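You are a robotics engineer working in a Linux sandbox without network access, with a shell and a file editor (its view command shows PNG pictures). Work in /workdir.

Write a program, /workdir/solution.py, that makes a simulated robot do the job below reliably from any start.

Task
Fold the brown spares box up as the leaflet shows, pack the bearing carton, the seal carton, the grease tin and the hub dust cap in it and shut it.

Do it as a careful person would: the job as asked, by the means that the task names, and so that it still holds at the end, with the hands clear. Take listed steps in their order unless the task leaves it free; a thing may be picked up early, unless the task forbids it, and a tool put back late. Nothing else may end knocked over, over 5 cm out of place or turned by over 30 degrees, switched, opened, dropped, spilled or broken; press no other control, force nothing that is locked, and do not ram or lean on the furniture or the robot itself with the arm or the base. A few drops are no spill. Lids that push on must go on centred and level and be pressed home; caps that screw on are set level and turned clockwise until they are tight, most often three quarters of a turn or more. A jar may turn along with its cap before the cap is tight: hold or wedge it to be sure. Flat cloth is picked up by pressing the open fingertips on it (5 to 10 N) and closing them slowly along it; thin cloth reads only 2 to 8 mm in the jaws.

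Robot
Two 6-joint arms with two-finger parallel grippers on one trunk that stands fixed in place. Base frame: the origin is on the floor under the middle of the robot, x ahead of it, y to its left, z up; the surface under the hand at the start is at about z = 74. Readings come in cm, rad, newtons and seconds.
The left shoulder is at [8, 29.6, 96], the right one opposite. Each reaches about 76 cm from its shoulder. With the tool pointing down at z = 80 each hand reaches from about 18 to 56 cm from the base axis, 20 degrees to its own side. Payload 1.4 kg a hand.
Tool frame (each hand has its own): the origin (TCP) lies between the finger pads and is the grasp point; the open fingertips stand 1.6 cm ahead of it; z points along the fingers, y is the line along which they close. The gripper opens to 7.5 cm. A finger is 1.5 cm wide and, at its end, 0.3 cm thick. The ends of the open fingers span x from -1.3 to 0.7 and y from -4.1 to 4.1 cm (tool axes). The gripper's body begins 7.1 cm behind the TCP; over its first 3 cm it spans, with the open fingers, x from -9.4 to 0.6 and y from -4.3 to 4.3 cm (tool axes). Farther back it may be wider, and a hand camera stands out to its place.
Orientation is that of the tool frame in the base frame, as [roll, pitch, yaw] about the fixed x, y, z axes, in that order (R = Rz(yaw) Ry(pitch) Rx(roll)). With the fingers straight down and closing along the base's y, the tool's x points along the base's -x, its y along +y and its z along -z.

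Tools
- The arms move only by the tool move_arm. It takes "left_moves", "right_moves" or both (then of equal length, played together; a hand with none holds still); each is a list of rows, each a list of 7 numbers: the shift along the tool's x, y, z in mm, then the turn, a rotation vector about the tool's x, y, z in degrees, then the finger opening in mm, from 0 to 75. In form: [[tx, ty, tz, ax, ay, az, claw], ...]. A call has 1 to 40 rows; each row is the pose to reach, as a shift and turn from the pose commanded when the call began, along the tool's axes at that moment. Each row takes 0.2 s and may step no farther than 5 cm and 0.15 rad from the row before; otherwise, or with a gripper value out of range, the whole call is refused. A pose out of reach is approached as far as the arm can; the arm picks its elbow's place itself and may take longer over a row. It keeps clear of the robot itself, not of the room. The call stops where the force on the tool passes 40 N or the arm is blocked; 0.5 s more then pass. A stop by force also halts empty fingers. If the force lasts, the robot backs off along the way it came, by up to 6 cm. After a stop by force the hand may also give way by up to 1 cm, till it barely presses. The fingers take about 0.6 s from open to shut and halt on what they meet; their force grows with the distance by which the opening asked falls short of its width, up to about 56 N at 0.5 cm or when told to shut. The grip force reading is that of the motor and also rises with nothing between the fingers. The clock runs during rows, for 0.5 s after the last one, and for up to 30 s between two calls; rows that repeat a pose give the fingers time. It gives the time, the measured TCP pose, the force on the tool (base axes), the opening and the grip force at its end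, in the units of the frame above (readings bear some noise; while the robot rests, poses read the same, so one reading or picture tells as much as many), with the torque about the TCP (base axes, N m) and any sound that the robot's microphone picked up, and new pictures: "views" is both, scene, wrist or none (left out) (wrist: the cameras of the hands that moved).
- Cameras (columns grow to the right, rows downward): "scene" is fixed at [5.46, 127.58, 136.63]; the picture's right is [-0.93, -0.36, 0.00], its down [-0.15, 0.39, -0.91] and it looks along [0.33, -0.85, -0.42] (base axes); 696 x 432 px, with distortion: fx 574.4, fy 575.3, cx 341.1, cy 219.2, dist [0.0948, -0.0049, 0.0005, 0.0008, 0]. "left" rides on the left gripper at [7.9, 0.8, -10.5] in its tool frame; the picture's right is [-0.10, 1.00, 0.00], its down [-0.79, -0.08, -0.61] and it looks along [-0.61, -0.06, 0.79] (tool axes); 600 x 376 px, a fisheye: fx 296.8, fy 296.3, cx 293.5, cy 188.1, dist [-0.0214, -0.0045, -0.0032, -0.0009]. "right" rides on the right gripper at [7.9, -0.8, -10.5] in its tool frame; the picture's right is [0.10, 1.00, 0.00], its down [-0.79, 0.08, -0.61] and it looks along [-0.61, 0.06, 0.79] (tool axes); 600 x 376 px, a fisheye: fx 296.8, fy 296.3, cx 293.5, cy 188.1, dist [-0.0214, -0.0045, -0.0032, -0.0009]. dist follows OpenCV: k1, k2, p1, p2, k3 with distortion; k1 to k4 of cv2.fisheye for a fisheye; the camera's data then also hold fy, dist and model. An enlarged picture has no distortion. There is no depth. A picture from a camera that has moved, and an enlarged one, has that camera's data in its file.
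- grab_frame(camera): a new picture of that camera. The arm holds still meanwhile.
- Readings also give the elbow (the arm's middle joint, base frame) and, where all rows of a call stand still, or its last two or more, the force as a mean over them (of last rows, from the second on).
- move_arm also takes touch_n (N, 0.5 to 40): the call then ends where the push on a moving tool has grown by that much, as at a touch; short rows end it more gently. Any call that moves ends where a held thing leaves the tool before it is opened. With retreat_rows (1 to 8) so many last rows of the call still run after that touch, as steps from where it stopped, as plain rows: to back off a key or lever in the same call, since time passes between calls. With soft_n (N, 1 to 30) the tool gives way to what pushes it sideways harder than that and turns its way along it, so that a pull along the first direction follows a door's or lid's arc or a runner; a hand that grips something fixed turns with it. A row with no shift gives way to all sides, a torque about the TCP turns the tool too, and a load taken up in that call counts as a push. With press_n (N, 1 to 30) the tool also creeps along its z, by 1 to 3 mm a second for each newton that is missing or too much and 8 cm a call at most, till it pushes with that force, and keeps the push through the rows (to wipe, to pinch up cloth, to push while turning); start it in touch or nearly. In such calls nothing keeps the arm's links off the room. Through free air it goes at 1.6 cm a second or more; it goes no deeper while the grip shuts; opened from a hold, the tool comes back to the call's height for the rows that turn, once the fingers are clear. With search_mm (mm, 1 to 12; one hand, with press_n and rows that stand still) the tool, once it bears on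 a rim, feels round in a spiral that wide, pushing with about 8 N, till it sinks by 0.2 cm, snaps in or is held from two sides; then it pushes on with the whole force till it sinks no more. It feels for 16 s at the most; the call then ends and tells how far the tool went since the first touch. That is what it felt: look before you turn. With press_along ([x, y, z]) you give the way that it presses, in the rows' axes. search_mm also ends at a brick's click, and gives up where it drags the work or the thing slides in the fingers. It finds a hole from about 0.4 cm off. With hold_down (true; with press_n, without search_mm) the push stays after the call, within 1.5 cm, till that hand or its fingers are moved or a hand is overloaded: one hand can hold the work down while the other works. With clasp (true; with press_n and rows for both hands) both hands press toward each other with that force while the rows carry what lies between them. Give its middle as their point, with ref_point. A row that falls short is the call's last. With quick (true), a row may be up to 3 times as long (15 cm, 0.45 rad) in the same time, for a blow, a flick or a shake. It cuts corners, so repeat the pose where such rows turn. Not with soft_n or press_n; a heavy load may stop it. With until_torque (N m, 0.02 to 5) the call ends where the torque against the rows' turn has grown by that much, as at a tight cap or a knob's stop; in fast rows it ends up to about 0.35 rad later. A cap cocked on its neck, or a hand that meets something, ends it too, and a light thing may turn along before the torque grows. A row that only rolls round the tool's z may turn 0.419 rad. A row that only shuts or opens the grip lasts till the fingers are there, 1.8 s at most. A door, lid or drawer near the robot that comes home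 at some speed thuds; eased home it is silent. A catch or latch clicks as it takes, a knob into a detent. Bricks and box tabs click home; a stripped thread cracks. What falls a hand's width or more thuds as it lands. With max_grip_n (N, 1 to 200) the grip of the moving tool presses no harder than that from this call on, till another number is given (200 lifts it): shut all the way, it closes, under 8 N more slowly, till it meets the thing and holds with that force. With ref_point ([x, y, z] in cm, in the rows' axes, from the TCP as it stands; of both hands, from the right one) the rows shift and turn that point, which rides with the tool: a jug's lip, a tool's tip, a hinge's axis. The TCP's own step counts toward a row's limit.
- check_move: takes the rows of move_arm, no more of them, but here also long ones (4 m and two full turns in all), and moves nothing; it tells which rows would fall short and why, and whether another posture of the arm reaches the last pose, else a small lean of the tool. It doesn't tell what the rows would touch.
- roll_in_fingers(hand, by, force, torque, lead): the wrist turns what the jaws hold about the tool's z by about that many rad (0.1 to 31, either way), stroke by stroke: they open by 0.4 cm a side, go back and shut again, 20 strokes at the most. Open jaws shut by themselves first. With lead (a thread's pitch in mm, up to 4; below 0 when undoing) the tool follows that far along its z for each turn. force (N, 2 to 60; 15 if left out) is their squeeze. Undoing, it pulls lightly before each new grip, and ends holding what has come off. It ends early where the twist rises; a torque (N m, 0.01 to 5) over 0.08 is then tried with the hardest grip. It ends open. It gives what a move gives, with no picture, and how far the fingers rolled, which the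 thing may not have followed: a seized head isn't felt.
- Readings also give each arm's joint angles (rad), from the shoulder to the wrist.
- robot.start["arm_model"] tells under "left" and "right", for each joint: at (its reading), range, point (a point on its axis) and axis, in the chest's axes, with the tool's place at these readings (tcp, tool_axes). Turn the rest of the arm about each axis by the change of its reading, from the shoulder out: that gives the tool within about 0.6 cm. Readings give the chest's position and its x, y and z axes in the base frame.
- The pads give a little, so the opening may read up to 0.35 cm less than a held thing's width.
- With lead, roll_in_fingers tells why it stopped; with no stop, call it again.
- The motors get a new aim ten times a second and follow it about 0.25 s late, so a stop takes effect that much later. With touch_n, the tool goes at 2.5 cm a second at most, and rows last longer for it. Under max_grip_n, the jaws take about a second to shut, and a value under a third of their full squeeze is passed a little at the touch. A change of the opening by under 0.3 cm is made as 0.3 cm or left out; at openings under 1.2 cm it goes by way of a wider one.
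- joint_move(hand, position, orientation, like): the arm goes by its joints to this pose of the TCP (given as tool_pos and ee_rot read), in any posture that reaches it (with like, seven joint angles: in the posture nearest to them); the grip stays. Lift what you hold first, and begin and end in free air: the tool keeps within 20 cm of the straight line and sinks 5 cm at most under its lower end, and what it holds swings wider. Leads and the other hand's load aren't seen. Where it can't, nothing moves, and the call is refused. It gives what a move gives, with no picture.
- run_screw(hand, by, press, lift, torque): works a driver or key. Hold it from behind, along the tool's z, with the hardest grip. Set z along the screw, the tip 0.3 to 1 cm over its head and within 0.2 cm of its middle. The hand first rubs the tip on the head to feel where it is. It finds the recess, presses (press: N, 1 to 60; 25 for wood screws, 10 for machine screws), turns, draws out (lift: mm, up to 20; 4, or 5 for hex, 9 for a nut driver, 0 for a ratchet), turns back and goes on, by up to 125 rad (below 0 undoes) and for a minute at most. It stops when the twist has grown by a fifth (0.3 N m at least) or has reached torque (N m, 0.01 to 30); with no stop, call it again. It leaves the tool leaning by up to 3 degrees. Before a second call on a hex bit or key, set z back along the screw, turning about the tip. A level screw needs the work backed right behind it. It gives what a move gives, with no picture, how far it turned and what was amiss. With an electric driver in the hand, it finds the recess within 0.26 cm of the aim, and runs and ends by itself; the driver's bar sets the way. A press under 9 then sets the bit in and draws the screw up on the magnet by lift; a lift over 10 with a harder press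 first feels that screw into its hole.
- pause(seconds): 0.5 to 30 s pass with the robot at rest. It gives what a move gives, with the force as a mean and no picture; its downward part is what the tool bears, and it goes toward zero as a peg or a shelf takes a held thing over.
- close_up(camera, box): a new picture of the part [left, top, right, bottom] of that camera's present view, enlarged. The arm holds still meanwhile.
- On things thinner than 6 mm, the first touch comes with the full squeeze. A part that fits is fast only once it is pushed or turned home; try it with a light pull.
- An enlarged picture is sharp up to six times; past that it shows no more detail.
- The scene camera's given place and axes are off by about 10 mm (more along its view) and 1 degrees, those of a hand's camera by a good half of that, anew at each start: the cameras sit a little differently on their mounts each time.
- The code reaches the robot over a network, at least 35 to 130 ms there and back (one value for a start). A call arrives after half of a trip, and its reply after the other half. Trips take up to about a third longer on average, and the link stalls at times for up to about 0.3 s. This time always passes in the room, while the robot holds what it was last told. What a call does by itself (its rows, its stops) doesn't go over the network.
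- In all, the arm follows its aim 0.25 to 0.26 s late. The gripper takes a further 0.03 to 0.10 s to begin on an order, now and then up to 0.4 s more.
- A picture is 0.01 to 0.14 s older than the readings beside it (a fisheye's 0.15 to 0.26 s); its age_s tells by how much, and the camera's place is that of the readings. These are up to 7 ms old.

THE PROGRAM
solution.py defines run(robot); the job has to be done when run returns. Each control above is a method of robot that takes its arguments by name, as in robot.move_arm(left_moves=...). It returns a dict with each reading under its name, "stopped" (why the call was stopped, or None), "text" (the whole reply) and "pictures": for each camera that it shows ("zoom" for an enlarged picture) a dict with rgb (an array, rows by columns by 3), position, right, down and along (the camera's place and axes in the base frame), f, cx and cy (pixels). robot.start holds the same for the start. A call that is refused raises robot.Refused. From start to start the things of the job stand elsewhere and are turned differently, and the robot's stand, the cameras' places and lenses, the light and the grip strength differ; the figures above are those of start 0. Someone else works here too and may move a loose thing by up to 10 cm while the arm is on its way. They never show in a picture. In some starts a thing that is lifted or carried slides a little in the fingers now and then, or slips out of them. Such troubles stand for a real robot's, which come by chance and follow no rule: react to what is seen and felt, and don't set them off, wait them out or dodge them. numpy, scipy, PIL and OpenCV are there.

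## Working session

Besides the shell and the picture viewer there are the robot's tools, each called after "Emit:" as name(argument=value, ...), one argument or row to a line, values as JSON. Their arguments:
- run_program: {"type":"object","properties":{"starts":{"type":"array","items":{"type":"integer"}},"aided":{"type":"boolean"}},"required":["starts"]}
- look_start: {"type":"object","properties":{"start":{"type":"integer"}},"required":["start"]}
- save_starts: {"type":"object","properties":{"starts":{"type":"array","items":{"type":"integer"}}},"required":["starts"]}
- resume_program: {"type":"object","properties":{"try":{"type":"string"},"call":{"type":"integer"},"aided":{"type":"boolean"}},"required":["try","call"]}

Start 0 reads:
time_s: 0.0
left_tool_pos: [30.91, 24.59, 94.97]
left_ee_rot: [-3.14, 0.002, 3.136]
left_wrist_force: [-0.6, 0.9, -0.4]
left_torque: [0.0, -0.05, -0.03]
left_opening: 7.51
left_finger_force: 0.1
left_joint angles: [0.183, 0.105, 0.0, 1.834, 1.201, 1.569, 0.178]
left_elbow: [10.69, 29.09, 122.31]
right_tool_pos: [30.14, -39.36, 94.53]
right_ee_rot: [-3.138, -0.017, 3.129]
right_wrist_force: [0.0, -0.5, 0.4]
right_torque: [-0.01, 0.01, -0.01]
right_opening: 7.51
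right_finger_force: 0.0
right_joint angles: [-0.314, 0.133, 0.0, 1.826, 1.201, 1.58, -0.302]
right_elbow: [11.22, -31.69, 122.2]
chest position: [0.0, 0.01, 95.99]
chest axes: [[1.0, 0.0, 0.0], [0.0, 1.0, 0.0], [0.0, 0.0, 1.0]]
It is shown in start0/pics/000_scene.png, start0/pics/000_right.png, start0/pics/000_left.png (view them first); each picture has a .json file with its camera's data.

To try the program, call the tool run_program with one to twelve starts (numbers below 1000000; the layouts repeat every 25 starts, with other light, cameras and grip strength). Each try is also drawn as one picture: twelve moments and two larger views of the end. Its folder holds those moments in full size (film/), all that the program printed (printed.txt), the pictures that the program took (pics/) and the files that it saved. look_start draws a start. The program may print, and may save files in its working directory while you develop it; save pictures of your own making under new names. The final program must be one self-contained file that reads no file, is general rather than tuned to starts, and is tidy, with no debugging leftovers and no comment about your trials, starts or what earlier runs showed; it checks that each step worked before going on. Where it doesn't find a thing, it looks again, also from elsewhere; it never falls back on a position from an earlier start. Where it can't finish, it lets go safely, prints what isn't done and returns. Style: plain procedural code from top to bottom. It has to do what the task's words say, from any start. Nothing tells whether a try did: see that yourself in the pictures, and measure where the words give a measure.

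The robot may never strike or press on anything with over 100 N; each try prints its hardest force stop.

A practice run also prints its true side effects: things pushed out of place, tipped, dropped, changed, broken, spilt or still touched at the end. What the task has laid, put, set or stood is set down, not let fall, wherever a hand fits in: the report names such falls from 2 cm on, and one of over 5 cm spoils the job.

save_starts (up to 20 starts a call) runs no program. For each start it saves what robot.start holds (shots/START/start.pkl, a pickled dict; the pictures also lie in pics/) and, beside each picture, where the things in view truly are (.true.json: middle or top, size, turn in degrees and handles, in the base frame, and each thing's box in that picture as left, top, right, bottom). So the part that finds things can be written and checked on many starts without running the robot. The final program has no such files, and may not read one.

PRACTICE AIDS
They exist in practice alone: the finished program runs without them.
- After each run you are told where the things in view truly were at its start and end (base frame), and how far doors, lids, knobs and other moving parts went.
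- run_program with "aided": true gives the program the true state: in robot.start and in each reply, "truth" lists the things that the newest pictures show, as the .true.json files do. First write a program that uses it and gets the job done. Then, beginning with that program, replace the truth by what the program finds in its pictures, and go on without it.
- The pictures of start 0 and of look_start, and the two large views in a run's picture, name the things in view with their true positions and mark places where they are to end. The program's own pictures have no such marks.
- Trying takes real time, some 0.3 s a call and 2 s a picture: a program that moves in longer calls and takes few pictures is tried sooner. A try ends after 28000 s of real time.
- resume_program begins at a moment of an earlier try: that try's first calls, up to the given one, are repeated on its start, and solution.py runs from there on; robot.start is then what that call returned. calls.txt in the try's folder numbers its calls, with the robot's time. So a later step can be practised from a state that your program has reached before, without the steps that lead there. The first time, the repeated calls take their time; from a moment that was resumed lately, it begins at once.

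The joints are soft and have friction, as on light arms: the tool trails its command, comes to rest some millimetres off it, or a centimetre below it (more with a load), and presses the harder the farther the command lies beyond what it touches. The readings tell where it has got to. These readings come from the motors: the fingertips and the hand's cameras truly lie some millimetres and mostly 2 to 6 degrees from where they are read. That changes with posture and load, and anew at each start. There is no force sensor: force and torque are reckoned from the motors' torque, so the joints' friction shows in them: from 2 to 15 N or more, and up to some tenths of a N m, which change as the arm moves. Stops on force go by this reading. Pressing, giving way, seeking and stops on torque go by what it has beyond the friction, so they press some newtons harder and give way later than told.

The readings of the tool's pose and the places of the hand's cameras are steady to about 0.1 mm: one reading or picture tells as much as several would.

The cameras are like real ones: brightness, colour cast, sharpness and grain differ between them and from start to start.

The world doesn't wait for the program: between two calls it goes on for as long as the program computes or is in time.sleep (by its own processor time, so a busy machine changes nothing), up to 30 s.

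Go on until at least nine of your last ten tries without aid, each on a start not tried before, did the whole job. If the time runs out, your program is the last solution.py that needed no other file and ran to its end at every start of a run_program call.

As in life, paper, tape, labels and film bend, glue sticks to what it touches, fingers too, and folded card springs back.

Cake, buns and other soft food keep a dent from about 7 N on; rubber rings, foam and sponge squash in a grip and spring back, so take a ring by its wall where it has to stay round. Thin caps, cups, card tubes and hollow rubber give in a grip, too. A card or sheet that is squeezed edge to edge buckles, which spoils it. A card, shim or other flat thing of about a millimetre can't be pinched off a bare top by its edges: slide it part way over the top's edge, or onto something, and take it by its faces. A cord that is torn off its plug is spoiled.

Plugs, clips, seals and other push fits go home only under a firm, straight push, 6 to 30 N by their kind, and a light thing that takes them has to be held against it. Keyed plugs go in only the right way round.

```bash
cd /workdir && ls -laR . | head -50 && nproc && free -g && python3 -c "import cv2, scipy, numpy; print(cv2.__version__, scipy.__version__, numpy.__version__)"; python3 --version; pip list 2>/dev/null
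```

```text
.:
total 16
drwxr-xr-x  4 agent agent 4096 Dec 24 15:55 .
drwxr-xr-x 22 root  root  4096 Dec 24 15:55 ..
drwxr-xr-x  2 agent agent 4096 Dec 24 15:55 pics
drwxr-xr-x  3 agent agent 4096 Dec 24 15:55 start0

./pics:
total 8
drwxr-xr-x 2 agent agent 4096 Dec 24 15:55 .
drwxr-xr-x 4 agent agent 4096 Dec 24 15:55 ..

./start0:
total 12
drwxr-xr-x 3 agent agent 4096 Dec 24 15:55 .
drwxr-xr-x 4 agent agent 4096 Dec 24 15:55 ..
drwxr-xr-x 2 agent agent 4096 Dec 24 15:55 pics

./start0/pics:
total 1064
drwxr-xr-x 2 agent agent   4096 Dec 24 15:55 .
drwxr-xr-x 3 agent agent   4096 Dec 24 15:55 ..
-rw-r--r-- 1 agent agent    276 Jan  1  1970 000_left.json
-rw-r--r-- 1 agent agent 333335 Jan  1  1970 000_left.png
-rw-r--r-- 1 agent agent    277 Jan  1  1970 000_right.json
-rw-r--r-- 1 agent agent 323028 Jan  1  1970 000_right.png
-rw-r--r-- 1 agent agent    275 Jan  1  1970 000_scene.json
-rw-r--r-- 1 agent agent 408972 Jan  1  1970 000_scene.png
2
               total        used        free      shared  buff/cache   available
Mem:               3           0           3           0           0           3
Swap:              0           0           0
4.12.0 1.16.1 2.3.5
Python 3.13.15
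```

View /workdir/start0/pics/000_scene.png

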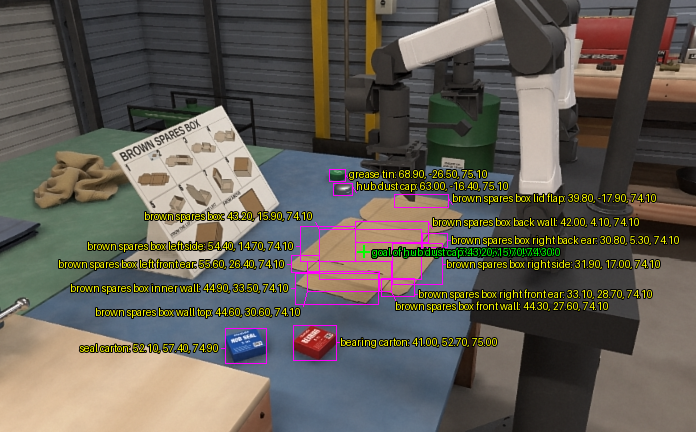

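View /workdir/start0/pics/000_right.png

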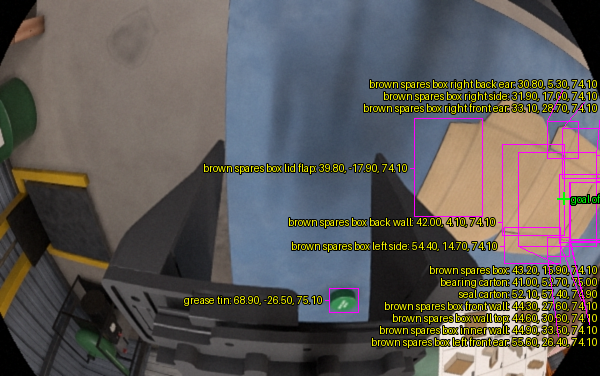

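View /workdir/start0/pics/000_left.png

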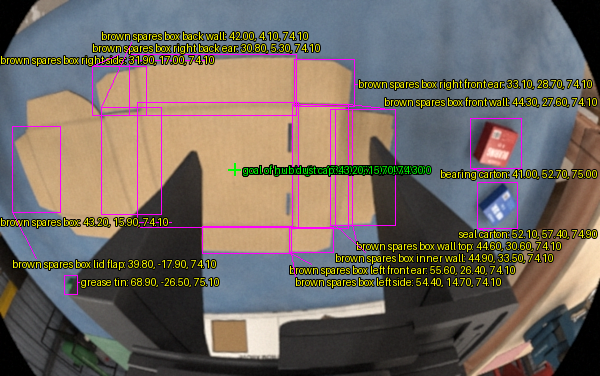

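Emit:
save_starts(
  starts=[0,1,2,3,4,5,6,7,8,9,10,11,12],
)

```text
shots/0: start.pkl, pics/000_scene.true.json, pics/000_right.true.json, pics/000_left.true.json
shots/1: start.pkl, pics/000_scene.true.json, pics/000_right.true.json, pics/000_left.true.json
shots/2: start.pkl, pics/000_scene.true.json, pics/000_right.true.json, pics/000_left.true.json
shots/3: start.pkl, pics/000_scene.true.json, pics/000_right.true.json, pics/000_left.true.json
shots/4: start.pkl, pics/000_scene.true.json, pics/000_right.true.json, pics/000_left.true.json
shots/5: start.pkl, pics/000_scene.true.json, pics/000_right.true.json, pics/000_left.true.json
shots/6: start.pkl, pics/000_scene.true.json, pics/000_right.true.json, pics/000_left.true.json
shots/7: start.pkl, pics/000_scene.true.json, pics/000_right.true.json, pics/000_left.true.json
shots/8: start.pkl, pics/000_scene.true.json, pics/000_right.true.json, pics/000_left.true.json
shots/9: start.pkl, pics/000_scene.true.json, pics/000_right.true.json, pics/000_left.true.json
shots/10: start.pkl, pics/000_scene.true.json, pics/000_right.true.json, pics/000_left.true.json
shots/11: start.pkl, pics/000_scene.true.json, pics/000_right.true.json, pics/000_left.true.json
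shots/12: start.pkl, pics/000_scene.true.json, pics/000_right.true.json, pics/000_left.true.json
```

```bash
cd /workdir && cat start0/pics/*.json; ls -R . | head -80
```

```text
{"position": [22.98, 25.48, 105.48], "right": [0.1037, 0.9946, -0.0004], "down": [0.7854, -0.0816, 0.6135], "along": [0.6102, -0.0639, -0.7897], "f": 296.8, "cx": 293.5, "cy": 188.1, "fy": 296.3, "dist": [-0.0214, -0.0045, -0.0032, -0.0009], "model": "fisheye", "age_s": 0.18}{"position": [22.44, -40.13, 105.18], "right": [-0.0849, 0.9964, -0.0009], "down": [0.7988, 0.0686, 0.5977], "along": [0.5956, 0.0501, -0.8018], "f": 296.8, "cx": 293.5, "cy": 188.1, "fy": 296.3, "dist": [-0.0214, -0.0045, -0.0032, -0.0009], "model": "fisheye", "age_s": 0.228}{"position": [5.46, 127.58, 136.63], "right": [-0.9321, -0.3622, 0.0], "down": [-0.1514, 0.3895, -0.9085], "along": [0.3291, -0.8468, -0.4179], "f": 574.4, "cx": 341.1, "cy": 219.2, "fy": 575.3, "dist": [0.0948, -0.0049, 0.0005, 0.0008, 0], "model": "radial", "age_s": 0.084}.:
pics
shots
start0

./pics:

./shots:
0
1
10
11
12
2
3
4
5
6
7
8
9

./shots/0:
pics
start.pkl

./shots/0/pics:
000_left.json
000_left.png
000_left.true.json
000_right.json
000_right.png
000_right.true.json
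000_scene.json
000_scene.png
000_scene.true.json

./shots/1:
pics
start.pkl

./shots/1/pics:
000_left.json
000_left.png
000_left.true.json
000_right.json
000_right.png
000_right.true.json
000_scene.json
000_scene.png
000_scene.true.json

./shots/10:
pics
start.pkl

./shots/10/pics:
000_left.json
000_left.png
000_left.true.json
000_right.json
000_right.png
000_right.true.json
000_scene.json
000_scene.png
000_scene.true.json

./shots/11:
pics
start.pkl

./shots/11/pics:
000_left.json
000_left.png
000_left.true.json
000_right.json
000_right.png
000_right.true.json
000_scene.json
000_scene.png
```

```bash
cd /workdir && python3 -c "
import pickle,json,pprint
s=pickle.load(open('shots/0/start.pkl','rb'))
for k,v in s.items():
    if k=='pictures':
        for c,p in v.items(): print(c,{a:(b if a!='rgb' else b.shape) for a,b in p.items()})
    else: print(k,':',v)
for t in json.load(open('shots/0/pics/000_scene.true.json')): print(t)
"; cat shots/0/pics/000_scene.true.json | head -c 600
```

```text
stopped : None
text : time_s: 0.0
left_tool_pos: [30.91, 24.59, 94.97]
left_ee_rot: [-3.14, 0.002, 3.136]
left_wrist_force: [-0.6, 0.9, -0.4]
left_torque: [0.0, -0.05, -0.03]
left_opening: 7.51
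left_finger_force: 0.1
left_joint angles: [0.183, 0.105, 0.0, 1.834, 1.201, 1.569, 0.178]
left_elbow: [10.69, 29.09, 122.31]
right_tool_pos: [30.14, -39.36, 94.53]
right_ee_rot: [-3.138, -0.017, 3.129]
right_wrist_force: [0.0, -0.5, 0.4]
right_torque: [-0.01, 0.01, -0.01]
right_opening: 7.51
right_finger_force: 0.0
right_joint angles: [-0.314, 0.133, 0.0, 1.826, 1.201, 1.58, -0.302]
right_elbow: [11.22, -31.69, 122.2]
chest position: [0.0, 0.01, 95.99]
chest axes: [[1.0, 0.0, 0.0], [0.0, 1.0, 0.0], [0.0, 0.0, 1.0]]
time_s : 0.0
left_tool_pos : [30.91, 24.59, 94.97]
left_ee_rot : [-3.14, 0.002, 3.136]
left_wrist_force : [-0.6, 0.9, -0.4]
left_torque : [0.0, -0.05, -0.03]
left_opening : 7.51
left_finger_force : 0.1
left_joint angles : [0.183, 0.105, 0.0, 1.834, 1.201, 1.569, 0.178]
left_elbow : [10.69, 29.09, 122.31]
right_tool_pos : [30.14, -39.36, 94.53]
right_ee_rot : [-3.138, -0.017, 3.129]
right_wrist_force : [0.0, -0.5, 0.4]
right_torque : [-0.01, 0.01, -0.01]
right_opening : 7.51
right_finger_force : 0.0
right_joint angles : [-0.314, 0.133, 0.0, 1.826, 1.201, 1.58, -0.302]
right_elbow : [11.22, -31.69, 122.2]
chest position : [0.0, 0.01, 95.99]
chest axes : [[1.0, 0.0, 0.0], [0.0, 1.0, 0.0], [0.0, 0.0, 1.0]]
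scene {'position': array([  5.46, 127.58, 136.63]), 'right': array([-0.9321, -0.3622,  0.    ]), 'down': array([-0.1514,  0.3895, -0.9085]), 'along': array([ 0.3291, -0.8468, -0.4179]), 'f': 574.4, 'cx': 341.1, 'cy': 219.2, 'fy': 575.3, 'dist': array([ 0.0948, -0.0049,  0.0005,  0.0008,  0.    ]), 'model': 'radial', 'age_s': 0.084, 'rgb': (432, 696, 3)}
right {'position': array([ 22.44, -40.13, 105.18]), 'right': array([-8.490e-02,  9.964e-01, -9.000e-04]), 'down': array([0.7988, 0.0686, 0.5977]), 'along': array([ 0.5956,  0.0501, -0.8018]), 'f': 296.8, 'cx': 293.5, 'cy': 188.1, 'fy': 296.3, 'dist': array([-0.0214, -0.0045, -0.0032, -0.0009]), 'model': 'fisheye', 'age_s': 0.228, 'rgb': (376, 600, 3)}
left {'position': array([ 22.98,  25.48, 105.48]), 'right': array([ 1.037e-01,  9.946e-01, -4.000e-04]), 'down': array([ 0.7854, -0.0816,  0.6135]), 'along': array([ 0.6102, -0.0639, -0.7897]), 'f': 296.8, 'cx': 293.5, 'cy': 188.1, 'fy': 296.3, 'dist': array([-0.0214, -0.0045, -0.0032, -0.0009]), 'model': 'fisheye', 'age_s': 0.18, 'rgb': (376, 600, 3)}
arm_model : {'left': {'at': [0.18291, 0.10542, 0.0, 1.83452, 1.20026, 1.56957, 0.1775], 'range': [[-2.58309, 3.01942], [-1.53589, 2.05949], [0.0, 0.0], [0.03491, 3.05433], [-1.53589, 1.53589], [0.03491, 3.10669], [-2.05949, 2.05949]], 'point': [[6.0, 30.0, -4.09], [7.97, 29.63, 0.0], [7.97, 29.63, 0.0], [10.7, 29.13, 26.25], [35.3, 24.58, 23.01], [39.19, 23.86, 15.62], [35.31, 24.58, 12.08]], 'axis': [[0.0, 0.0, -1.0], [0.1818, 0.9833, 0.0], [0.0, 0.0, 0.0], [0.1818, 0.9833, 0.0], [0.1818, 0.9833, 0.0], [0.9833, -0.1818, 0.0015], [-0.0013, 0.0015, 1.0]], 'slides': [False, False, False, False, False, False, False], 'tcp': [30.93, 24.58, -1.02], 'tool_axes': [[-1.0, 0.0053, -0.0013], [0.0053, 1.0, -0.0015], [0.0013, -0.0015, -1.0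]]}, 'right': {'at': [-0.31364, 0.13299, 0.0, 1.82492, 1.20009, 1.57952, -0.30194], 'range': [[-2.58309, 3.01942], [-1.53589, 2.05949], [0.0, 0.0], [0.03491, 3.05433], [-1.53589, 1.53589], [0.03491, 3.10669], [-2.05949, 2.05949]], 'point': [[6.0, -30.0, -4.09], [7.9, -30.61, 0.0], [7.9, -30.61, 0.0], [11.23, -31.7, 26.17], [34.97, -39.39, 22.47], [38.61, -40.58, 15.01], [34.79, -39.37, 11.55]], 'axis': [[0.0, 0.0, 1.0], [0.3085, 0.9512, 0.0], [0.0, 0.0, 0.0], [0.3085, 0.9512, 0.0], [0.3085, 0.9512, 0.0], [-0.9511, 0.3085, 0.0164], [-0.0183, -0.0032, -0.9998]], 'slides': [False, False, False, False, False, False, False], 'tcp': [30.15, -39.36, -1.47], 'tool_axes': [[-0.9998, 0.0117, 0.0182], [0.0117, 0.9999, -0.0034], [-0.0183, -0.0032, -0.9998]]}}
time_s
things
{"time_s": 0.0, "things": [{"name": "brown spares box", "centre": [43.2, 15.9, 74.1], "size": [17.3, 18.3, 0.3], "yaw": 174.0, "tilt": 0, "foot_top_z": [74.0, 74.3], "box": [319, 229, 421, 279]}, {"name": "bearing carton", "centre": [41.0, 52.7, 75.0], "size": [5.4, 5.4, 2.0], "yaw": -101.0, "tilt": 0, "foot_top_z": [74.0, 76.0], "box": [293, 325, 336, 360]}, {"name": "brown spares box inside", "top": [43.2, 15.7, 74.3], "size": [14.6, 14.6], "yaw": 174.0}, {"name": "seal carton", "centre": [52.1, 57.4, 74.9], "size": [5.6, 5.6, 1.8], "yaw": -134.0, "tilt": 0, "foot_top_z": [74.0, 75.8], "box"
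```

Emit:
save_starts(
  starts=[13,14,15,16,17,18,19,20,21,22,23,24],
)

```text
shots/13: start.pkl, pics/000_scene.true.json, pics/000_right.true.json, pics/000_left.true.json
shots/14: start.pkl, pics/000_scene.true.json, pics/000_right.true.json, pics/000_left.true.json
shots/15: start.pkl, pics/000_scene.true.json, pics/000_right.true.json, pics/000_left.true.json
shots/16: start.pkl, pics/000_scene.true.json, pics/000_right.true.json, pics/000_left.true.json
shots/17: start.pkl, pics/000_scene.true.json, pics/000_right.true.json, pics/000_left.true.json
shots/18: start.pkl, pics/000_scene.true.json, pics/000_right.true.json, pics/000_left.true.json
shots/19: start.pkl, pics/000_scene.true.json, pics/000_right.true.json, pics/000_left.true.json
shots/20: start.pkl, pics/000_scene.true.json, pics/000_right.true.json, pics/000_left.true.json
shots/21: start.pkl, pics/000_scene.true.json, pics/000_right.true.json, pics/000_left.true.json
shots/22: start.pkl, pics/000_scene.true.json, pics/000_right.true.json, pics/000_left.true.json
shots/23: start.pkl, pics/000_scene.true.json, pics/000_right.true.json, pics/000_left.true.json
shots/24: start.pkl, pics/000_scene.true.json, pics/000_right.true.json, pics/000_left.true.json
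```

```bash
cd /workdir && python3 -c "
import json
for s in (0,1):
  seen=set()
  for c in ('scene','left','right'):
    for t in json.load(open(f'shots/{s}/pics/000_{c}.true.json'))['things']:
        if t['name'] in seen: continue
        seen.add(t['name']); print({k:v for k,v in t.items() if k!='box'})
  print()
"
python3 -c "
from PIL import Image
im=Image.new('RGB',(696*3,432*3))
for i in range(9): im.paste(Image.open(f'/workdir/shots/{i}/pics/000_scene.png'),(696*(i%3),432*(i//3)))
im.save('/tmp/a.png')
"
```

```text
{'name': 'brown spares box', 'centre': [43.2, 15.9, 74.1], 'size': [17.3, 18.3, 0.3], 'yaw': 174.0, 'tilt': 0, 'foot_top_z': [74.0, 74.3]}
{'name': 'bearing carton', 'centre': [41.0, 52.7, 75.0], 'size': [5.4, 5.4, 2.0], 'yaw': -101.0, 'tilt': 0, 'foot_top_z': [74.0, 76.0]}
{'name': 'brown spares box inside', 'top': [43.2, 15.7, 74.3], 'size': [14.6, 14.6], 'yaw': 174.0}
{'name': 'seal carton', 'centre': [52.1, 57.4, 74.9], 'size': [5.6, 5.6, 1.8], 'yaw': -134.0, 'tilt': 0, 'foot_top_z': [74.0, 75.8]}
{'name': 'grease tin', 'centre': [68.9, -26.5, 75.1], 'size': [5.0, 5.0, 2.1], 'yaw': -9.0, 'tilt': 0, 'foot_top_z': [74.0, 76.1]}
{'name': 'hub dust cap', 'centre': [63.0, -16.4, 75.1], 'size': [5.0, 5.0, 2.2], 'yaw': 166.0, 'tilt': 0, 'foot_top_z': [74.0, 76.2]}
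{'name': 'brown spares box right front ear', 'centre': [33.1, 28.7, 74.1], 'handles': [[33.7, 30.9, 74.1]], 'moves': 'turns', 'axis': [1.0, -0.1, 0.0], 'pivot': [32.7, 25.8, 74.1], 'now': -0.0, 'shut_open': [90.0, 0.0]}
{'name': 'brown spares box right side', 'centre': [31.9, 17.0, 74.1], 'moves': 'turns', 'axis': [0.1, 1.0, 0.0], 'pivot': [34.6, 16.7, 74.1], 'now': 0.0, 'shut_open': [90.0, 0.0]}
{'name': 'brown spares box front wall', 'centre': [44.3, 27.6, 74.1], 'moves': 'turns', 'axis': [1.0, -0.1, 0.0], 'pivot': [44.1, 25.0, 74.1], 'now': -0.0, 'shut_open': [90.0, 0.0]}
{'name': 'brown spares box wall top', 'centre': [44.6, 30.6, 74.1], 'moves': 'turns', 'axis': [1.0, -0.1, 0.0], 'pivot': [44.6, 30.3, 74.1], 'now': -0.0, 'shut_open': [90.0, 0.0]}
{'name': 'brown spares box inner wall', 'centre': [44.9, 33.5, 74.1], 'handles': [[45.1, 35.3, 74.1]], 'moves': 'turns', 'axis': [1.0, -0.1, 0.0], 'pivot': [44.7, 30.9, 74.1], 'now': -0.0, 'shut_open': [90.0, 0.0]}
{'name': 'brown spares box right back ear', 'centre': [30.8, 5.3, 74.1], 'handles': [[31.0, 3.0, 74.1]], 'moves': 'turns', 'axis': [-1.0, 0.1, 0.0], 'pivot': [31.0, 8.2, 74.1], 'now': 0.0, 'shut_open': [90.0, 0.0]}
{'name': 'brown spares box lid flap', 'centre': [39.8, -17.9, 74.1], 'handles': [[39.7, -19.4, 74.1]], 'moves': 'turns', 'axis': [-1.0, 0.1, 0.0], 'pivot': [40.0, -15.7, 74.1], 'now': 0.0, 'shut_open': [90.0, 0.0]}
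{'name': 'brown spares box back wall', 'centre': [42.0, 4.1, 74.1], 'moves': 'turns', 'axis': [-1.0, 0.1, 0.0], 'pivot': [42.3, 6.8, 74.1], 'now': -0.0, 'shut_open': [90.0, 0.0]}
{'name': 'brown spares box left front ear', 'centre': [55.6, 26.4, 74.1], 'handles': [[54.8, 28.8, 74.1]], 'moves': 'turns', 'axis': [1.0, -0.1, 0.0], 'pivot': [55.4, 23.5, 74.1], 'now': -0.0, 'shut_open': [90.0, 0.0]}
{'name': 'brown spares box left side', 'centre': [54.4, 14.7, 74.1], 'moves': 'turns', 'axis': [-0.1, -1.0, 0.0], 'pivot': [51.8, 15.0, 74.1], 'now': 0.0, 'shut_open': [90.0, 0.0]}

{'name': 'brown spares box', 'centre': [42.2, -10.9, 74.1], 'size': [17.3, 18.3, 0.3], 'yaw': 27.0, 'tilt': 0, 'foot_top_z': [74.0, 74.3]}
{'name': 'bearing carton', 'centre': [32.6, 29.3, 75.0], 'size': [5.4, 5.4, 2.0], 'yaw': 118.0, 'tilt': 0, 'foot_top_z': [74.0, 76.0]}
{'name': 'brown spares box inside', 'top': [42.1, -10.7, 74.3], 'size': [14.6, 14.6], 'yaw': 27.0}
{'name': 'seal carton', 'centre': [55.0, 20.8, 74.9], 'size': [5.6, 5.6, 1.8], 'yaw': -18.0, 'tilt': 0, 'foot_top_z': [74.0, 75.8]}
{'name': 'grease tin', 'centre': [31.3, -33.2, 75.1], 'size': [5.0, 5.0, 2.1], 'yaw': 98.0, 'tilt': 0, 'foot_top_z': [74.0, 76.1]}
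{'name': 'hub dust cap', 'centre': [66.8, -37.1, 75.1], 'size': [5.0, 5.0, 2.2], 'yaw': -113.0, 'tilt': 0, 'foot_top_z': [74.0, 76.2]}
{'name': 'brown spares box left lid wing', 'centre': [22.5, 5.5, 74.1], 'handles': [[20.5, 5.9, 74.1]], 'moves': 'turns', 'axis': [-0.45, 0.89, 0.0], 'pivot': [24.5, 6.2, 74.1], 'now': 0.0, 'shut_open': [90.0, 0.0]}
{'name': 'brown spares box left front ear', 'centre': [37.3, -26.4, 74.1], 'handles': [[39.3, -28.0, 74.1]], 'moves': 'turns', 'axis': [-0.89, -0.45, 0.0], 'pivot': [36.0, -23.8, 74.1], 'now': -0.0, 'shut_open': [90.0, 0.0]}
{'name': 'brown spares box left side', 'centre': [32.1, -15.9, 74.1], 'moves': 'turns', 'axis': [-0.45, 0.89, 0.0], 'pivot': [34.5, -14.7, 74.1], 'now': 0.0, 'shut_open': [90.0, 0.0]}
{'name': 'brown spares box lid', 'centre': [31.9, 9.8, 74.1], 'moves': 'turns', 'axis': [0.89, 0.45, 0.0], 'pivot': [35.7, 2.1, 74.1], 'now': 0.0, 'shut_open': [90.0, 0.0]}
{'name': 'brown spares box front wall', 'centre': [47.5, -21.5, 74.1], 'moves': 'turns', 'axis': [-0.89, -0.45, 0.0], 'pivot': [46.3, -19.1, 74.1], 'now': -0.0, 'shut_open': [90.0, 0.0]}
{'name': 'brown spares box left back ear', 'centre': [26.8, -5.4, 74.1], 'handles': [[26.8, -2.9, 74.1]], 'moves': 'turns', 'axis': [0.89, 0.45, 0.0], 'pivot': [28.1, -8.1, 74.1], 'now': 0.0, 'shut_open': [90.0, 0.0]}
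{'name': 'brown spares box wall top', 'centre': [48.8, -24.1, 74.1], 'moves': 'turns', 'axis': [-0.89, -0.45, 0.0], 'pivot': [48.7, -23.8, 74.1], 'now': -0.0, 'shut_open': [90.0, 0.0]}
{'name': 'brown spares box back wall', 'centre': [36.9, -0.3, 74.1], 'moves': 'turns', 'axis': [0.89, 0.45, 0.0], 'pivot': [38.1, -2.7, 74.1], 'now': -0.0, 'shut_open': [90.0, 0.0]}
{'name': 'brown spares box inner wall', 'centre': [50.1, -26.8, 74.1], 'handles': [[50.9, -28.4, 74.1]], 'moves': 'turns', 'axis': [-0.89, -0.45, 0.0], 'pivot': [49.0, -24.4, 74.1], 'now': -0.0, 'shut_open': [90.0, 0.0]}
{'name': 'brown spares box lid flap', 'centre': [27.0, 19.5, 74.1], 'handles': [[26.4, 20.8, 74.1]], 'moves': 'turns', 'axis': [0.89, 0.45, 0.0], 'pivot': [28.0, 17.5, 74.1], 'now': 0.0, 'shut_open': [90.0, 0.0]}
```

View /tmp/a.png

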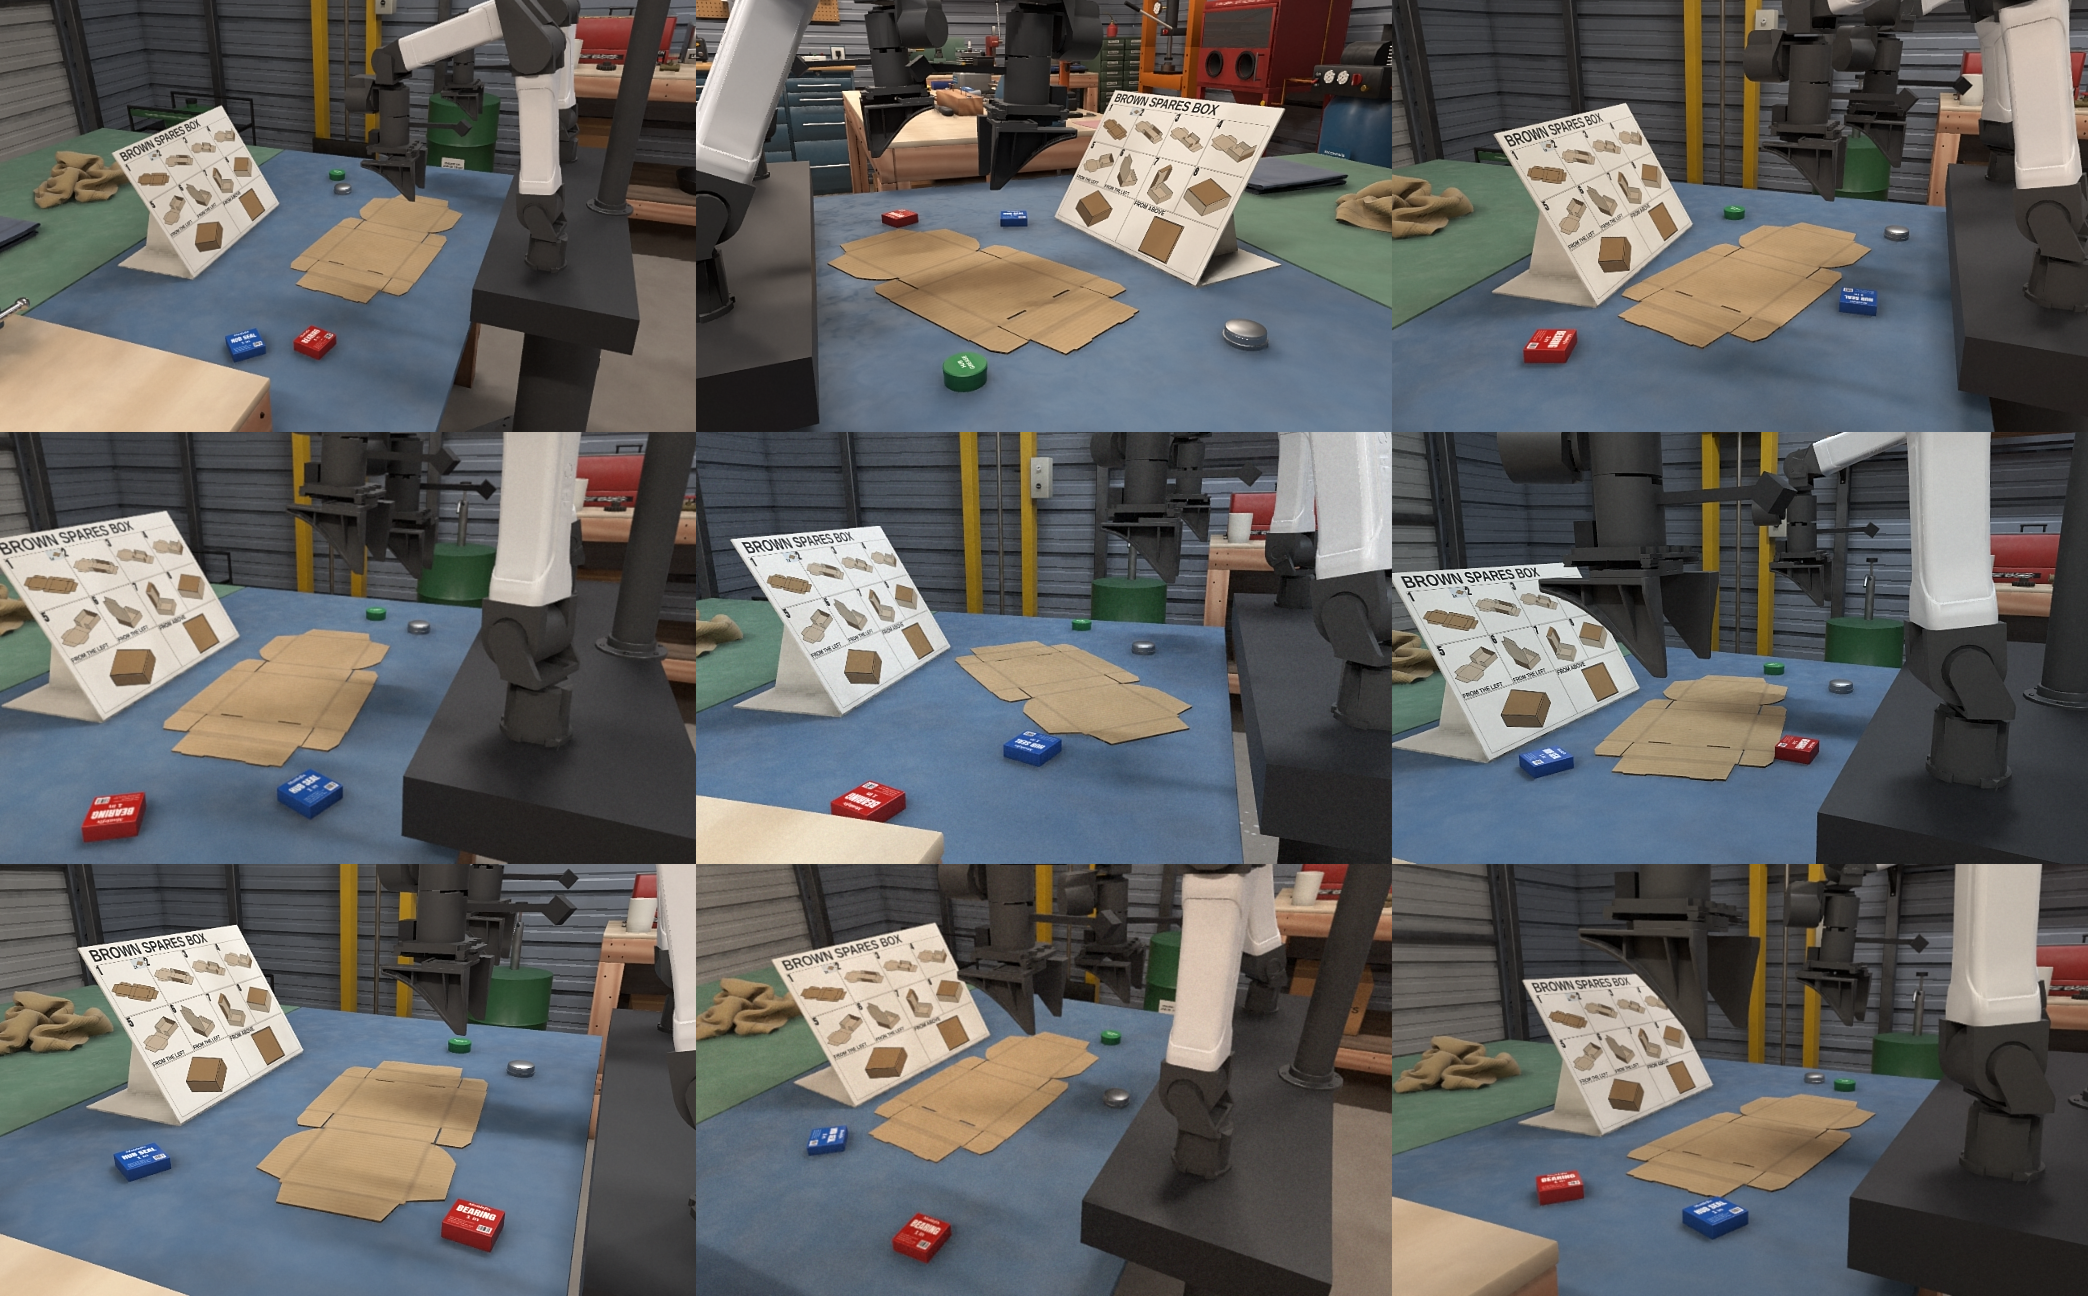

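```bash
cd /workdir && python3 -c "
import json,pickle
import numpy as np
for s in range(25):
  seen={}
  for c in ('scene','left','right'):
    for t in json.load(open(f'shots/{s}/pics/000_{c}.true.json'))['things']:
        seen[t['name']]=t
  st=pickle.load(open(f'shots/{s}/start.pkl','rb'))
  b=seen['brown spares box']
  o=f'{s:2d} box {b[\"centre\"]} {b[\"yaw\"]} {b[\"size\"]}'
  for n in ('bearing carton','seal carton','grease tin','hub dust cap'):
    t=seen.get(n)
    o+=f' | {n[:4]} '+(f'{t[\"centre\"][:2]} {t[\"size\"]}' if t else 'none')
  print(o)
  print('      ',st['left_tool_pos'],st['right_tool_pos'],st['chest position'],st['pictures']['scene']['position'],st['pictures']['scene']['f'],st['pictures']['left']['f'], [n for n in seen if 'brown' not in n and n not in ('bearing carton','seal carton','grease tin','hub dust cap')])
"
cat > solution.py <<'E'
import numpy as np
from PIL import Image
def run(robot):
    p=robot.start['pictures']['scene']
    r=robot.close_up(camera='scene',box=[350,80,600,290])
    print(r['text'])
    for i,b in enumerate([[395,100,485,165],[470,100,580,170],[375,140,470,205],[450,155,560,225],[360,180,520,280]]):
        r=robot.close_up(camera='scene',box=b)
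        print(r['pictures']['zoom']['rgb'].shape, {k:v for k,v in r['pictures']['zoom'].items() if k!='rgb'})
E
```

```text
 0 box [43.2, 15.9, 74.1] 174.0 [17.3, 18.3, 0.3] | bear [41.0, 52.7] [5.4, 5.4, 2.0] | seal [52.1, 57.4] [5.6, 5.6, 1.8] | grea [68.9, -26.5] [5.0, 5.0, 2.1] | hub  [63.0, -16.4] [5.0, 5.0, 2.2]
       [30.91, 24.59, 94.97] [30.14, -39.36, 94.53] [0.0, 0.01, 95.99] [  5.46 127.58 136.63] 574.4 296.8 []
 1 box [42.2, -10.9, 74.1] 27.0 [17.3, 18.3, 0.3] | bear [32.6, 29.3] [5.4, 5.4, 2.0] | seal [55.0, 20.8] [5.6, 5.6, 1.8] | grea [31.3, -33.2] [5.0, 5.0, 2.1] | hub  [66.8, -37.1] [5.0, 5.0, 2.2]
       [26.73, 4.47, 95.33] [38.27, -20.33, 95.1] [-0.0, 0.01, 96.0] [ 19.2  -90.31 111.21] 574.4 296.8 []
 2 box [50.1, 14.8, 74.1] 164.0 [17.3, 18.3, 0.3] | bear [67.0, 43.6] [5.4, 5.4, 2.0] | seal [29.4, 16.1] [5.6, 5.6, 1.8] | grea [62.4, -21.3] [5.0, 5.0, 2.1] | hub  [25.6, -19.5] [5.0, 5.0, 2.2]
       [33.51, 20.83, 94.97] [26.84, -3.83, 95.0] [-0.01, -0.0, 96.01] [ 22.54 100.   115.68] 574.4 296.8 []
 3 box [46.4, 9.8, 74.1] -175.0 [17.3, 18.3, 0.3] | bear [48.3, 45.6] [5.4, 5.4, 2.0] | seal [29.9, 34.1] [5.6, 5.6, 1.8] | grea [45.8, -39.7] [5.0, 5.0, 2.1] | hub  [33.5, -33.1] [5.0, 5.0, 2.2]
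       [28.81, 17.07, 100.19] [26.75, -5.59, 95.03] [0.01, -0.01, 96.01] [  4.6   88.01 115.21] 563.3 296.8 []
 4 box [51.7, -13.9, 74.1] 41.0 [17.3, 18.3, 0.3] | bear [54.9, 41.8] [5.4, 5.4, 2.0] | seal [42.3, 23.2] [5.6, 5.6, 1.8] | grea [51.6, -50.5] [5.0, 5.0, 2.1] | hub  [34.0, -32.0] [5.0, 5.0, 2.2]
       [26.54, 6.93, 97.16] [23.63, -49.18, 98.16] [-0.0, -0.01, 95.99] [ 21.11  89.07 107.06] 574.4 296.8 []
 5 box [47.7, -0.9, 74.1] -167.0 [17.3, 18.3, 0.3] | bear [29.1, 4.2] [5.4, 5.4, 2.0] | seal [60.6, 22.5] [5.6, 5.6, 1.8] | grea [49.1, -44.3] [5.0, 5.0, 2.1] | hub  [30.9, -34.9] [5.0, 5.0, 2.2]
       [28.88, 41.82, 97.33] [33.35, -26.92, 95.02] [0.01, -0.0, 96.0] [  5.54  83.53 106.19] 574.4 296.8 []
 6 box [47.0, -9.5, 74.1] 6.0 [17.3, 18.3, 0.3] | bear [27.1, 23.2] [5.4, 5.4, 2.0] | seal [71.0, 26.6] [5.6, 5.6, 1.8] | grea [44.8, -43.1] [5.0, 5.0, 2.1] | hub  [30.3, -32.7] [5.0, 5.0, 2.2]
       [31.73, 9.78, 95.2] [35.04, -26.8, 97.62] [-0.0, -0.01, 96.0] [ 17.23  79.86 112.56] 574.4 296.8 []
 7 box [51.9, 11.9, 74.1] 174.0 [17.3, 18.3, 0.3] | bear [36.9, 47.5] [5.4, 5.4, 2.0] | seal [65.8, 36.4] [5.6, 5.6, 1.8] | grea [37.4, -26.6] [5.0, 5.0, 2.1] | hub  [26.2, 1.2] [5.0, 5.0, 2.2]
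       [28.91, 26.99, 100.52] [26.78, -5.83, 94.93] [-0.0, 0.01, 96.0] [  0.7   84.3  124.52] 506.1 296.8 []
 8 box [44.7, 5.0, 74.1] 176.0 [17.3, 18.3, 0.3] | bear [57.9, 33.8] [5.4, 5.4, 2.0] | seal [35.3, 32.0] [5.6, 5.6, 1.8] | grea [41.4, -41.4] [5.0, 5.0, 2.1] | hub  [50.4, -45.9] [5.0, 5.0, 2.2]
       [27.02, 45.43, 100.6] [31.36, -11.34, 95.0] [-0.01, -0.01, 95.99] [  5.02  85.8  105.38] 574.4 296.8 []
 9 box [51.1, 8.4, 74.1] 164.0 [17.3, 18.3, 0.3] | bear [47.6, 41.1] [5.4, 5.4, 2.0] | seal [60.7, 32.2] [5.6, 5.6, 1.8] | grea [49.8, -37.4] [5.0, 5.0, 2.1] | hub  [41.0, -33.6] [5.0, 5.0, 2.2]
       [34.25, 19.69, 94.94] [30.69, -12.46, 95.01] [0.01, -0.01, 95.99] [  7.77  81.44 115.76] 574.4 296.8 []
10 box [42.0, 8.5, 74.1] 19.0 [17.3, 18.3, 0.3] | bear [31.8, 48.5] [5.4, 5.4, 2.0] | seal [52.9, 36.5] [5.6, 5.6, 1.8] | grea [66.2, -22.8] [5.0, 5.0, 2.1] | hub  [46.9, -35.7] [5.0, 5.0, 2.2]
       [35.7, 26.51, 94.99] [35.61, -47.69, 94.97] [-0.01, -0.01, 96.0] [ 34.06  96.64 116.95] 546.5 296.8 []
11 box [48.0, 4.2, 74.1] -169.0 [17.3, 18.3, 0.3] | bear [43.8, 33.5] [5.4, 5.4, 2.0] | seal [42.5, 44.7] [5.6, 5.6, 1.8] | grea [65.4, -38.0] [5.0, 5.0, 2.1] | hub  [33.2, -23.0] [5.0, 5.0, 2.2]
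       [29.78, 15.0, 101.21] [31.54, -9.96, 95.03] [0.01, 0.02, 95.99] [  5.51  93.69 116.09] 574.4 296.8 []
12 box [48.2, -1.3, 74.1] -164.0 [17.3, 18.3, 0.3] | bear [75.2, 20.9] [5.4, 5.4, 2.0] | seal [33.9, 28.2] [5.6, 5.6, 1.8] | grea [27.4, -10.5] [5.0, 5.0, 2.1] | hub  [32.6, -43.8] [5.0, 5.0, 2.2]
       [35.79, 16.86, 95.02] [30.77, -12.34, 95.05] [0.01, -0.0, 96.01] [ 26.22  83.37 114.66] 562.5 296.8 []
13 box [37.8, -10.6, 74.1] -32.0 [17.3, 18.3, 0.3] | bear [35.9, 19.7] [5.4, 5.4, 2.0] | seal [36.1, 29.4] [5.6, 5.6, 1.8] | grea [64.6, -38.7] [5.0, 5.0, 2.1] | hub  [61.4, -56.7] [5.0, 5.0, 2.2]
       [26.66, 4.89, 95.26] [26.29, -58.34, 95.28] [-0.0, 0.0, 96.0] [  9.25  77.58 114.56] 548.5 296.8 []
14 box [49.3, 4.9, 74.1] -163.0 [17.3, 18.3, 0.3] | bear [60.5, 36.4] [5.4, 5.4, 2.0] | seal [43.4, 43.4] [5.6, 5.6, 1.8] | grea [34.1, -12.6] [5.0, 5.0, 2.1] | hub  [33.9, -22.9] [5.0, 5.0, 2.2]
       [33.05, 21.72, 94.98] [26.82, -4.19, 94.98] [-0.02, -0.01, 96.02] [ 11.12  93.03 120.95] 574.4 296.8 []
15 box [46.9, -5.4, 74.1] 152.0 [17.3, 18.3, 0.3] | bear [28.8, 15.1] [5.4, 5.4, 2.0] | seal [65.2, 27.4] [5.6, 5.6, 1.8] | grea [56.9, -32.7] [5.0, 5.0, 2.1] | hub  [56.3, -54.0] [5.0, 5.0, 2.2]
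       [32.06, 9.63, 97.52] [23.03, -49.67, 96.86] [0.01, 0.01, 95.99] [  26.79 -141.64  118.13] 574.4 296.8 []
16 box [45.1, 5.7, 74.1] 168.0 [17.3, 18.3, 0.3] | bear [59.0, 42.8] [5.4, 5.4, 2.0] | seal [34.6, 37.8] [5.6, 5.6, 1.8] | grea [63.8, -28.0] [5.0, 5.0, 2.1] | hub  [38.5, -38.4] [5.0, 5.0, 2.2]
       [33.09, 21.72, 98.73] [27.67, -44.16, 100.25] [-0.02, 0.01, 96.0] [ 44.96 -91.97 118.72] 549.0 296.8 []
17 box [49.0, -5.7, 74.1] -155.0 [17.3, 18.3, 0.3] | bear [62.9, 34.1] [5.4, 5.4, 2.0] | seal [39.3, 36.5] [5.6, 5.6, 1.8] | grea [44.5, -50.8] [5.0, 5.0, 2.1] | hub  [37.9, -27.6] [5.0, 5.0, 2.2]
       [30.88, 11.96, 95.12] [29.62, -15.18, 101.16] [0.0, 0.02, 96.0] [ 22.24  86.89 106.11] 559.9 296.8 []
18 box [43.2, 3.3, 74.1] -156.0 [17.3, 18.3, 0.3] | bear [46.3, 28.2] [5.4, 5.4, 2.0] | seal [27.5, 27.8] [5.6, 5.6, 1.8] | grea [67.8, -38.0] [5.0, 5.0, 2.1] | hub  [40.0, -37.7] [5.0, 5.0, 2.2]
       [31.1, 11.52, 95.02] [31.33, -10.89, 95.04] [-0.01, -0.0, 95.98] [ -6.92 111.67 133.18] 574.4 296.8 []
19 box [51.1, 7.1, 74.1] 153.0 [17.3, 18.3, 0.3] | bear [72.3, 32.6] [5.4, 5.4, 2.0] | seal [30.5, 18.0] [5.6, 5.6, 1.8] | grea [49.1, -37.8] [5.0, 5.0, 2.1] | hub  [55.9, -28.4] [5.0, 5.0, 2.2]
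       [25.84, 46.44, 98.0] [30.65, -13.35, 101.27] [0.0, -0.02, 95.99] [ 27.31 -83.93 115.14] 522.7 296.8 []
20 box [50.2, 10.2, 74.1] -169.0 [17.3, 18.3, 0.3] | bear [26.2, 35.9] [5.4, 5.4, 2.0] | seal [55.9, 52.3] [5.6, 5.6, 1.8] | grea [24.4, -17.2] [5.0, 5.0, 2.1] | hub  [46.5, -36.7] [5.0, 5.0, 2.2]
       [31.7, 23.8, 97.74] [32.07, -8.72, 95.04] [-0.02, -0.01, 96.01] [ -3.87  95.15 108.76] 574.4 296.8 []
21 box [46.0, 12.7, 74.1] 158.0 [17.3, 18.3, 0.3] | bear [55.0, 39.4] [5.4, 5.4, 2.0] | seal [64.6, 49.1] [5.6, 5.6, 1.8] | grea [56.0, -25.3] [5.0, 5.0, 2.1] | hub  [45.0, -25.6] [5.0, 5.0, 2.2]
       [22.56, 50.5, 98.72] [36.49, -46.23, 95.23] [-0.01, 0.02, 96.0] [-18.19 154.67 140.73] 574.4 296.8 []
22 box [41.0, -0.3, 74.1] -143.0 [17.3, 18.3, 0.3] | bear [69.1, 28.5] [5.4, 5.4, 2.0] | seal [59.9, 40.7] [5.6, 5.6, 1.8] | grea [64.7, -42.8] [5.0, 5.0, 2.1] | hub  [39.7, -35.1] [5.0, 5.0, 2.2]
       [26.63, 45.52, 100.99] [30.8, -12.4, 99.46] [-0.0, 0.0, 96.0] [  8.05 -85.5  122.04] 574.4 296.8 []
23 box [50.1, 9.3, 74.1] -177.0 [17.3, 18.3, 0.3] | bear [28.0, 41.0] [5.4, 5.4, 2.0] | seal [41.9, 36.5] [5.6, 5.6, 1.8] | grea [34.8, -26.1] [5.0, 5.0, 2.1] | hub  [27.2, -9.1] [5.0, 5.0, 2.2]
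       [31.76, 23.63, 97.21] [27.06, -3.27, 99.24] [0.01, -0.01, 96.0] [ 20.17  94.14 107.1 ] 561.1 296.8 []
24 box [42.3, -2.9, 74.1] 140.0 [17.3, 18.3, 0.3] | bear [32.2, 25.6] [5.4, 5.4, 2.0] | seal [47.0, 29.2] [5.6, 5.6, 1.8] | grea [44.5, -30.8] [5.0, 5.0, 2.1] | hub  [58.2, -23.3] [5.0, 5.0, 2.2]
       [26.18, 7.58, 98.46] [31.99, -53.38, 95.22] [-0.01, 0.02, 95.99] [ 31.21  72.01 124.24] 477.3 296.8 []
```

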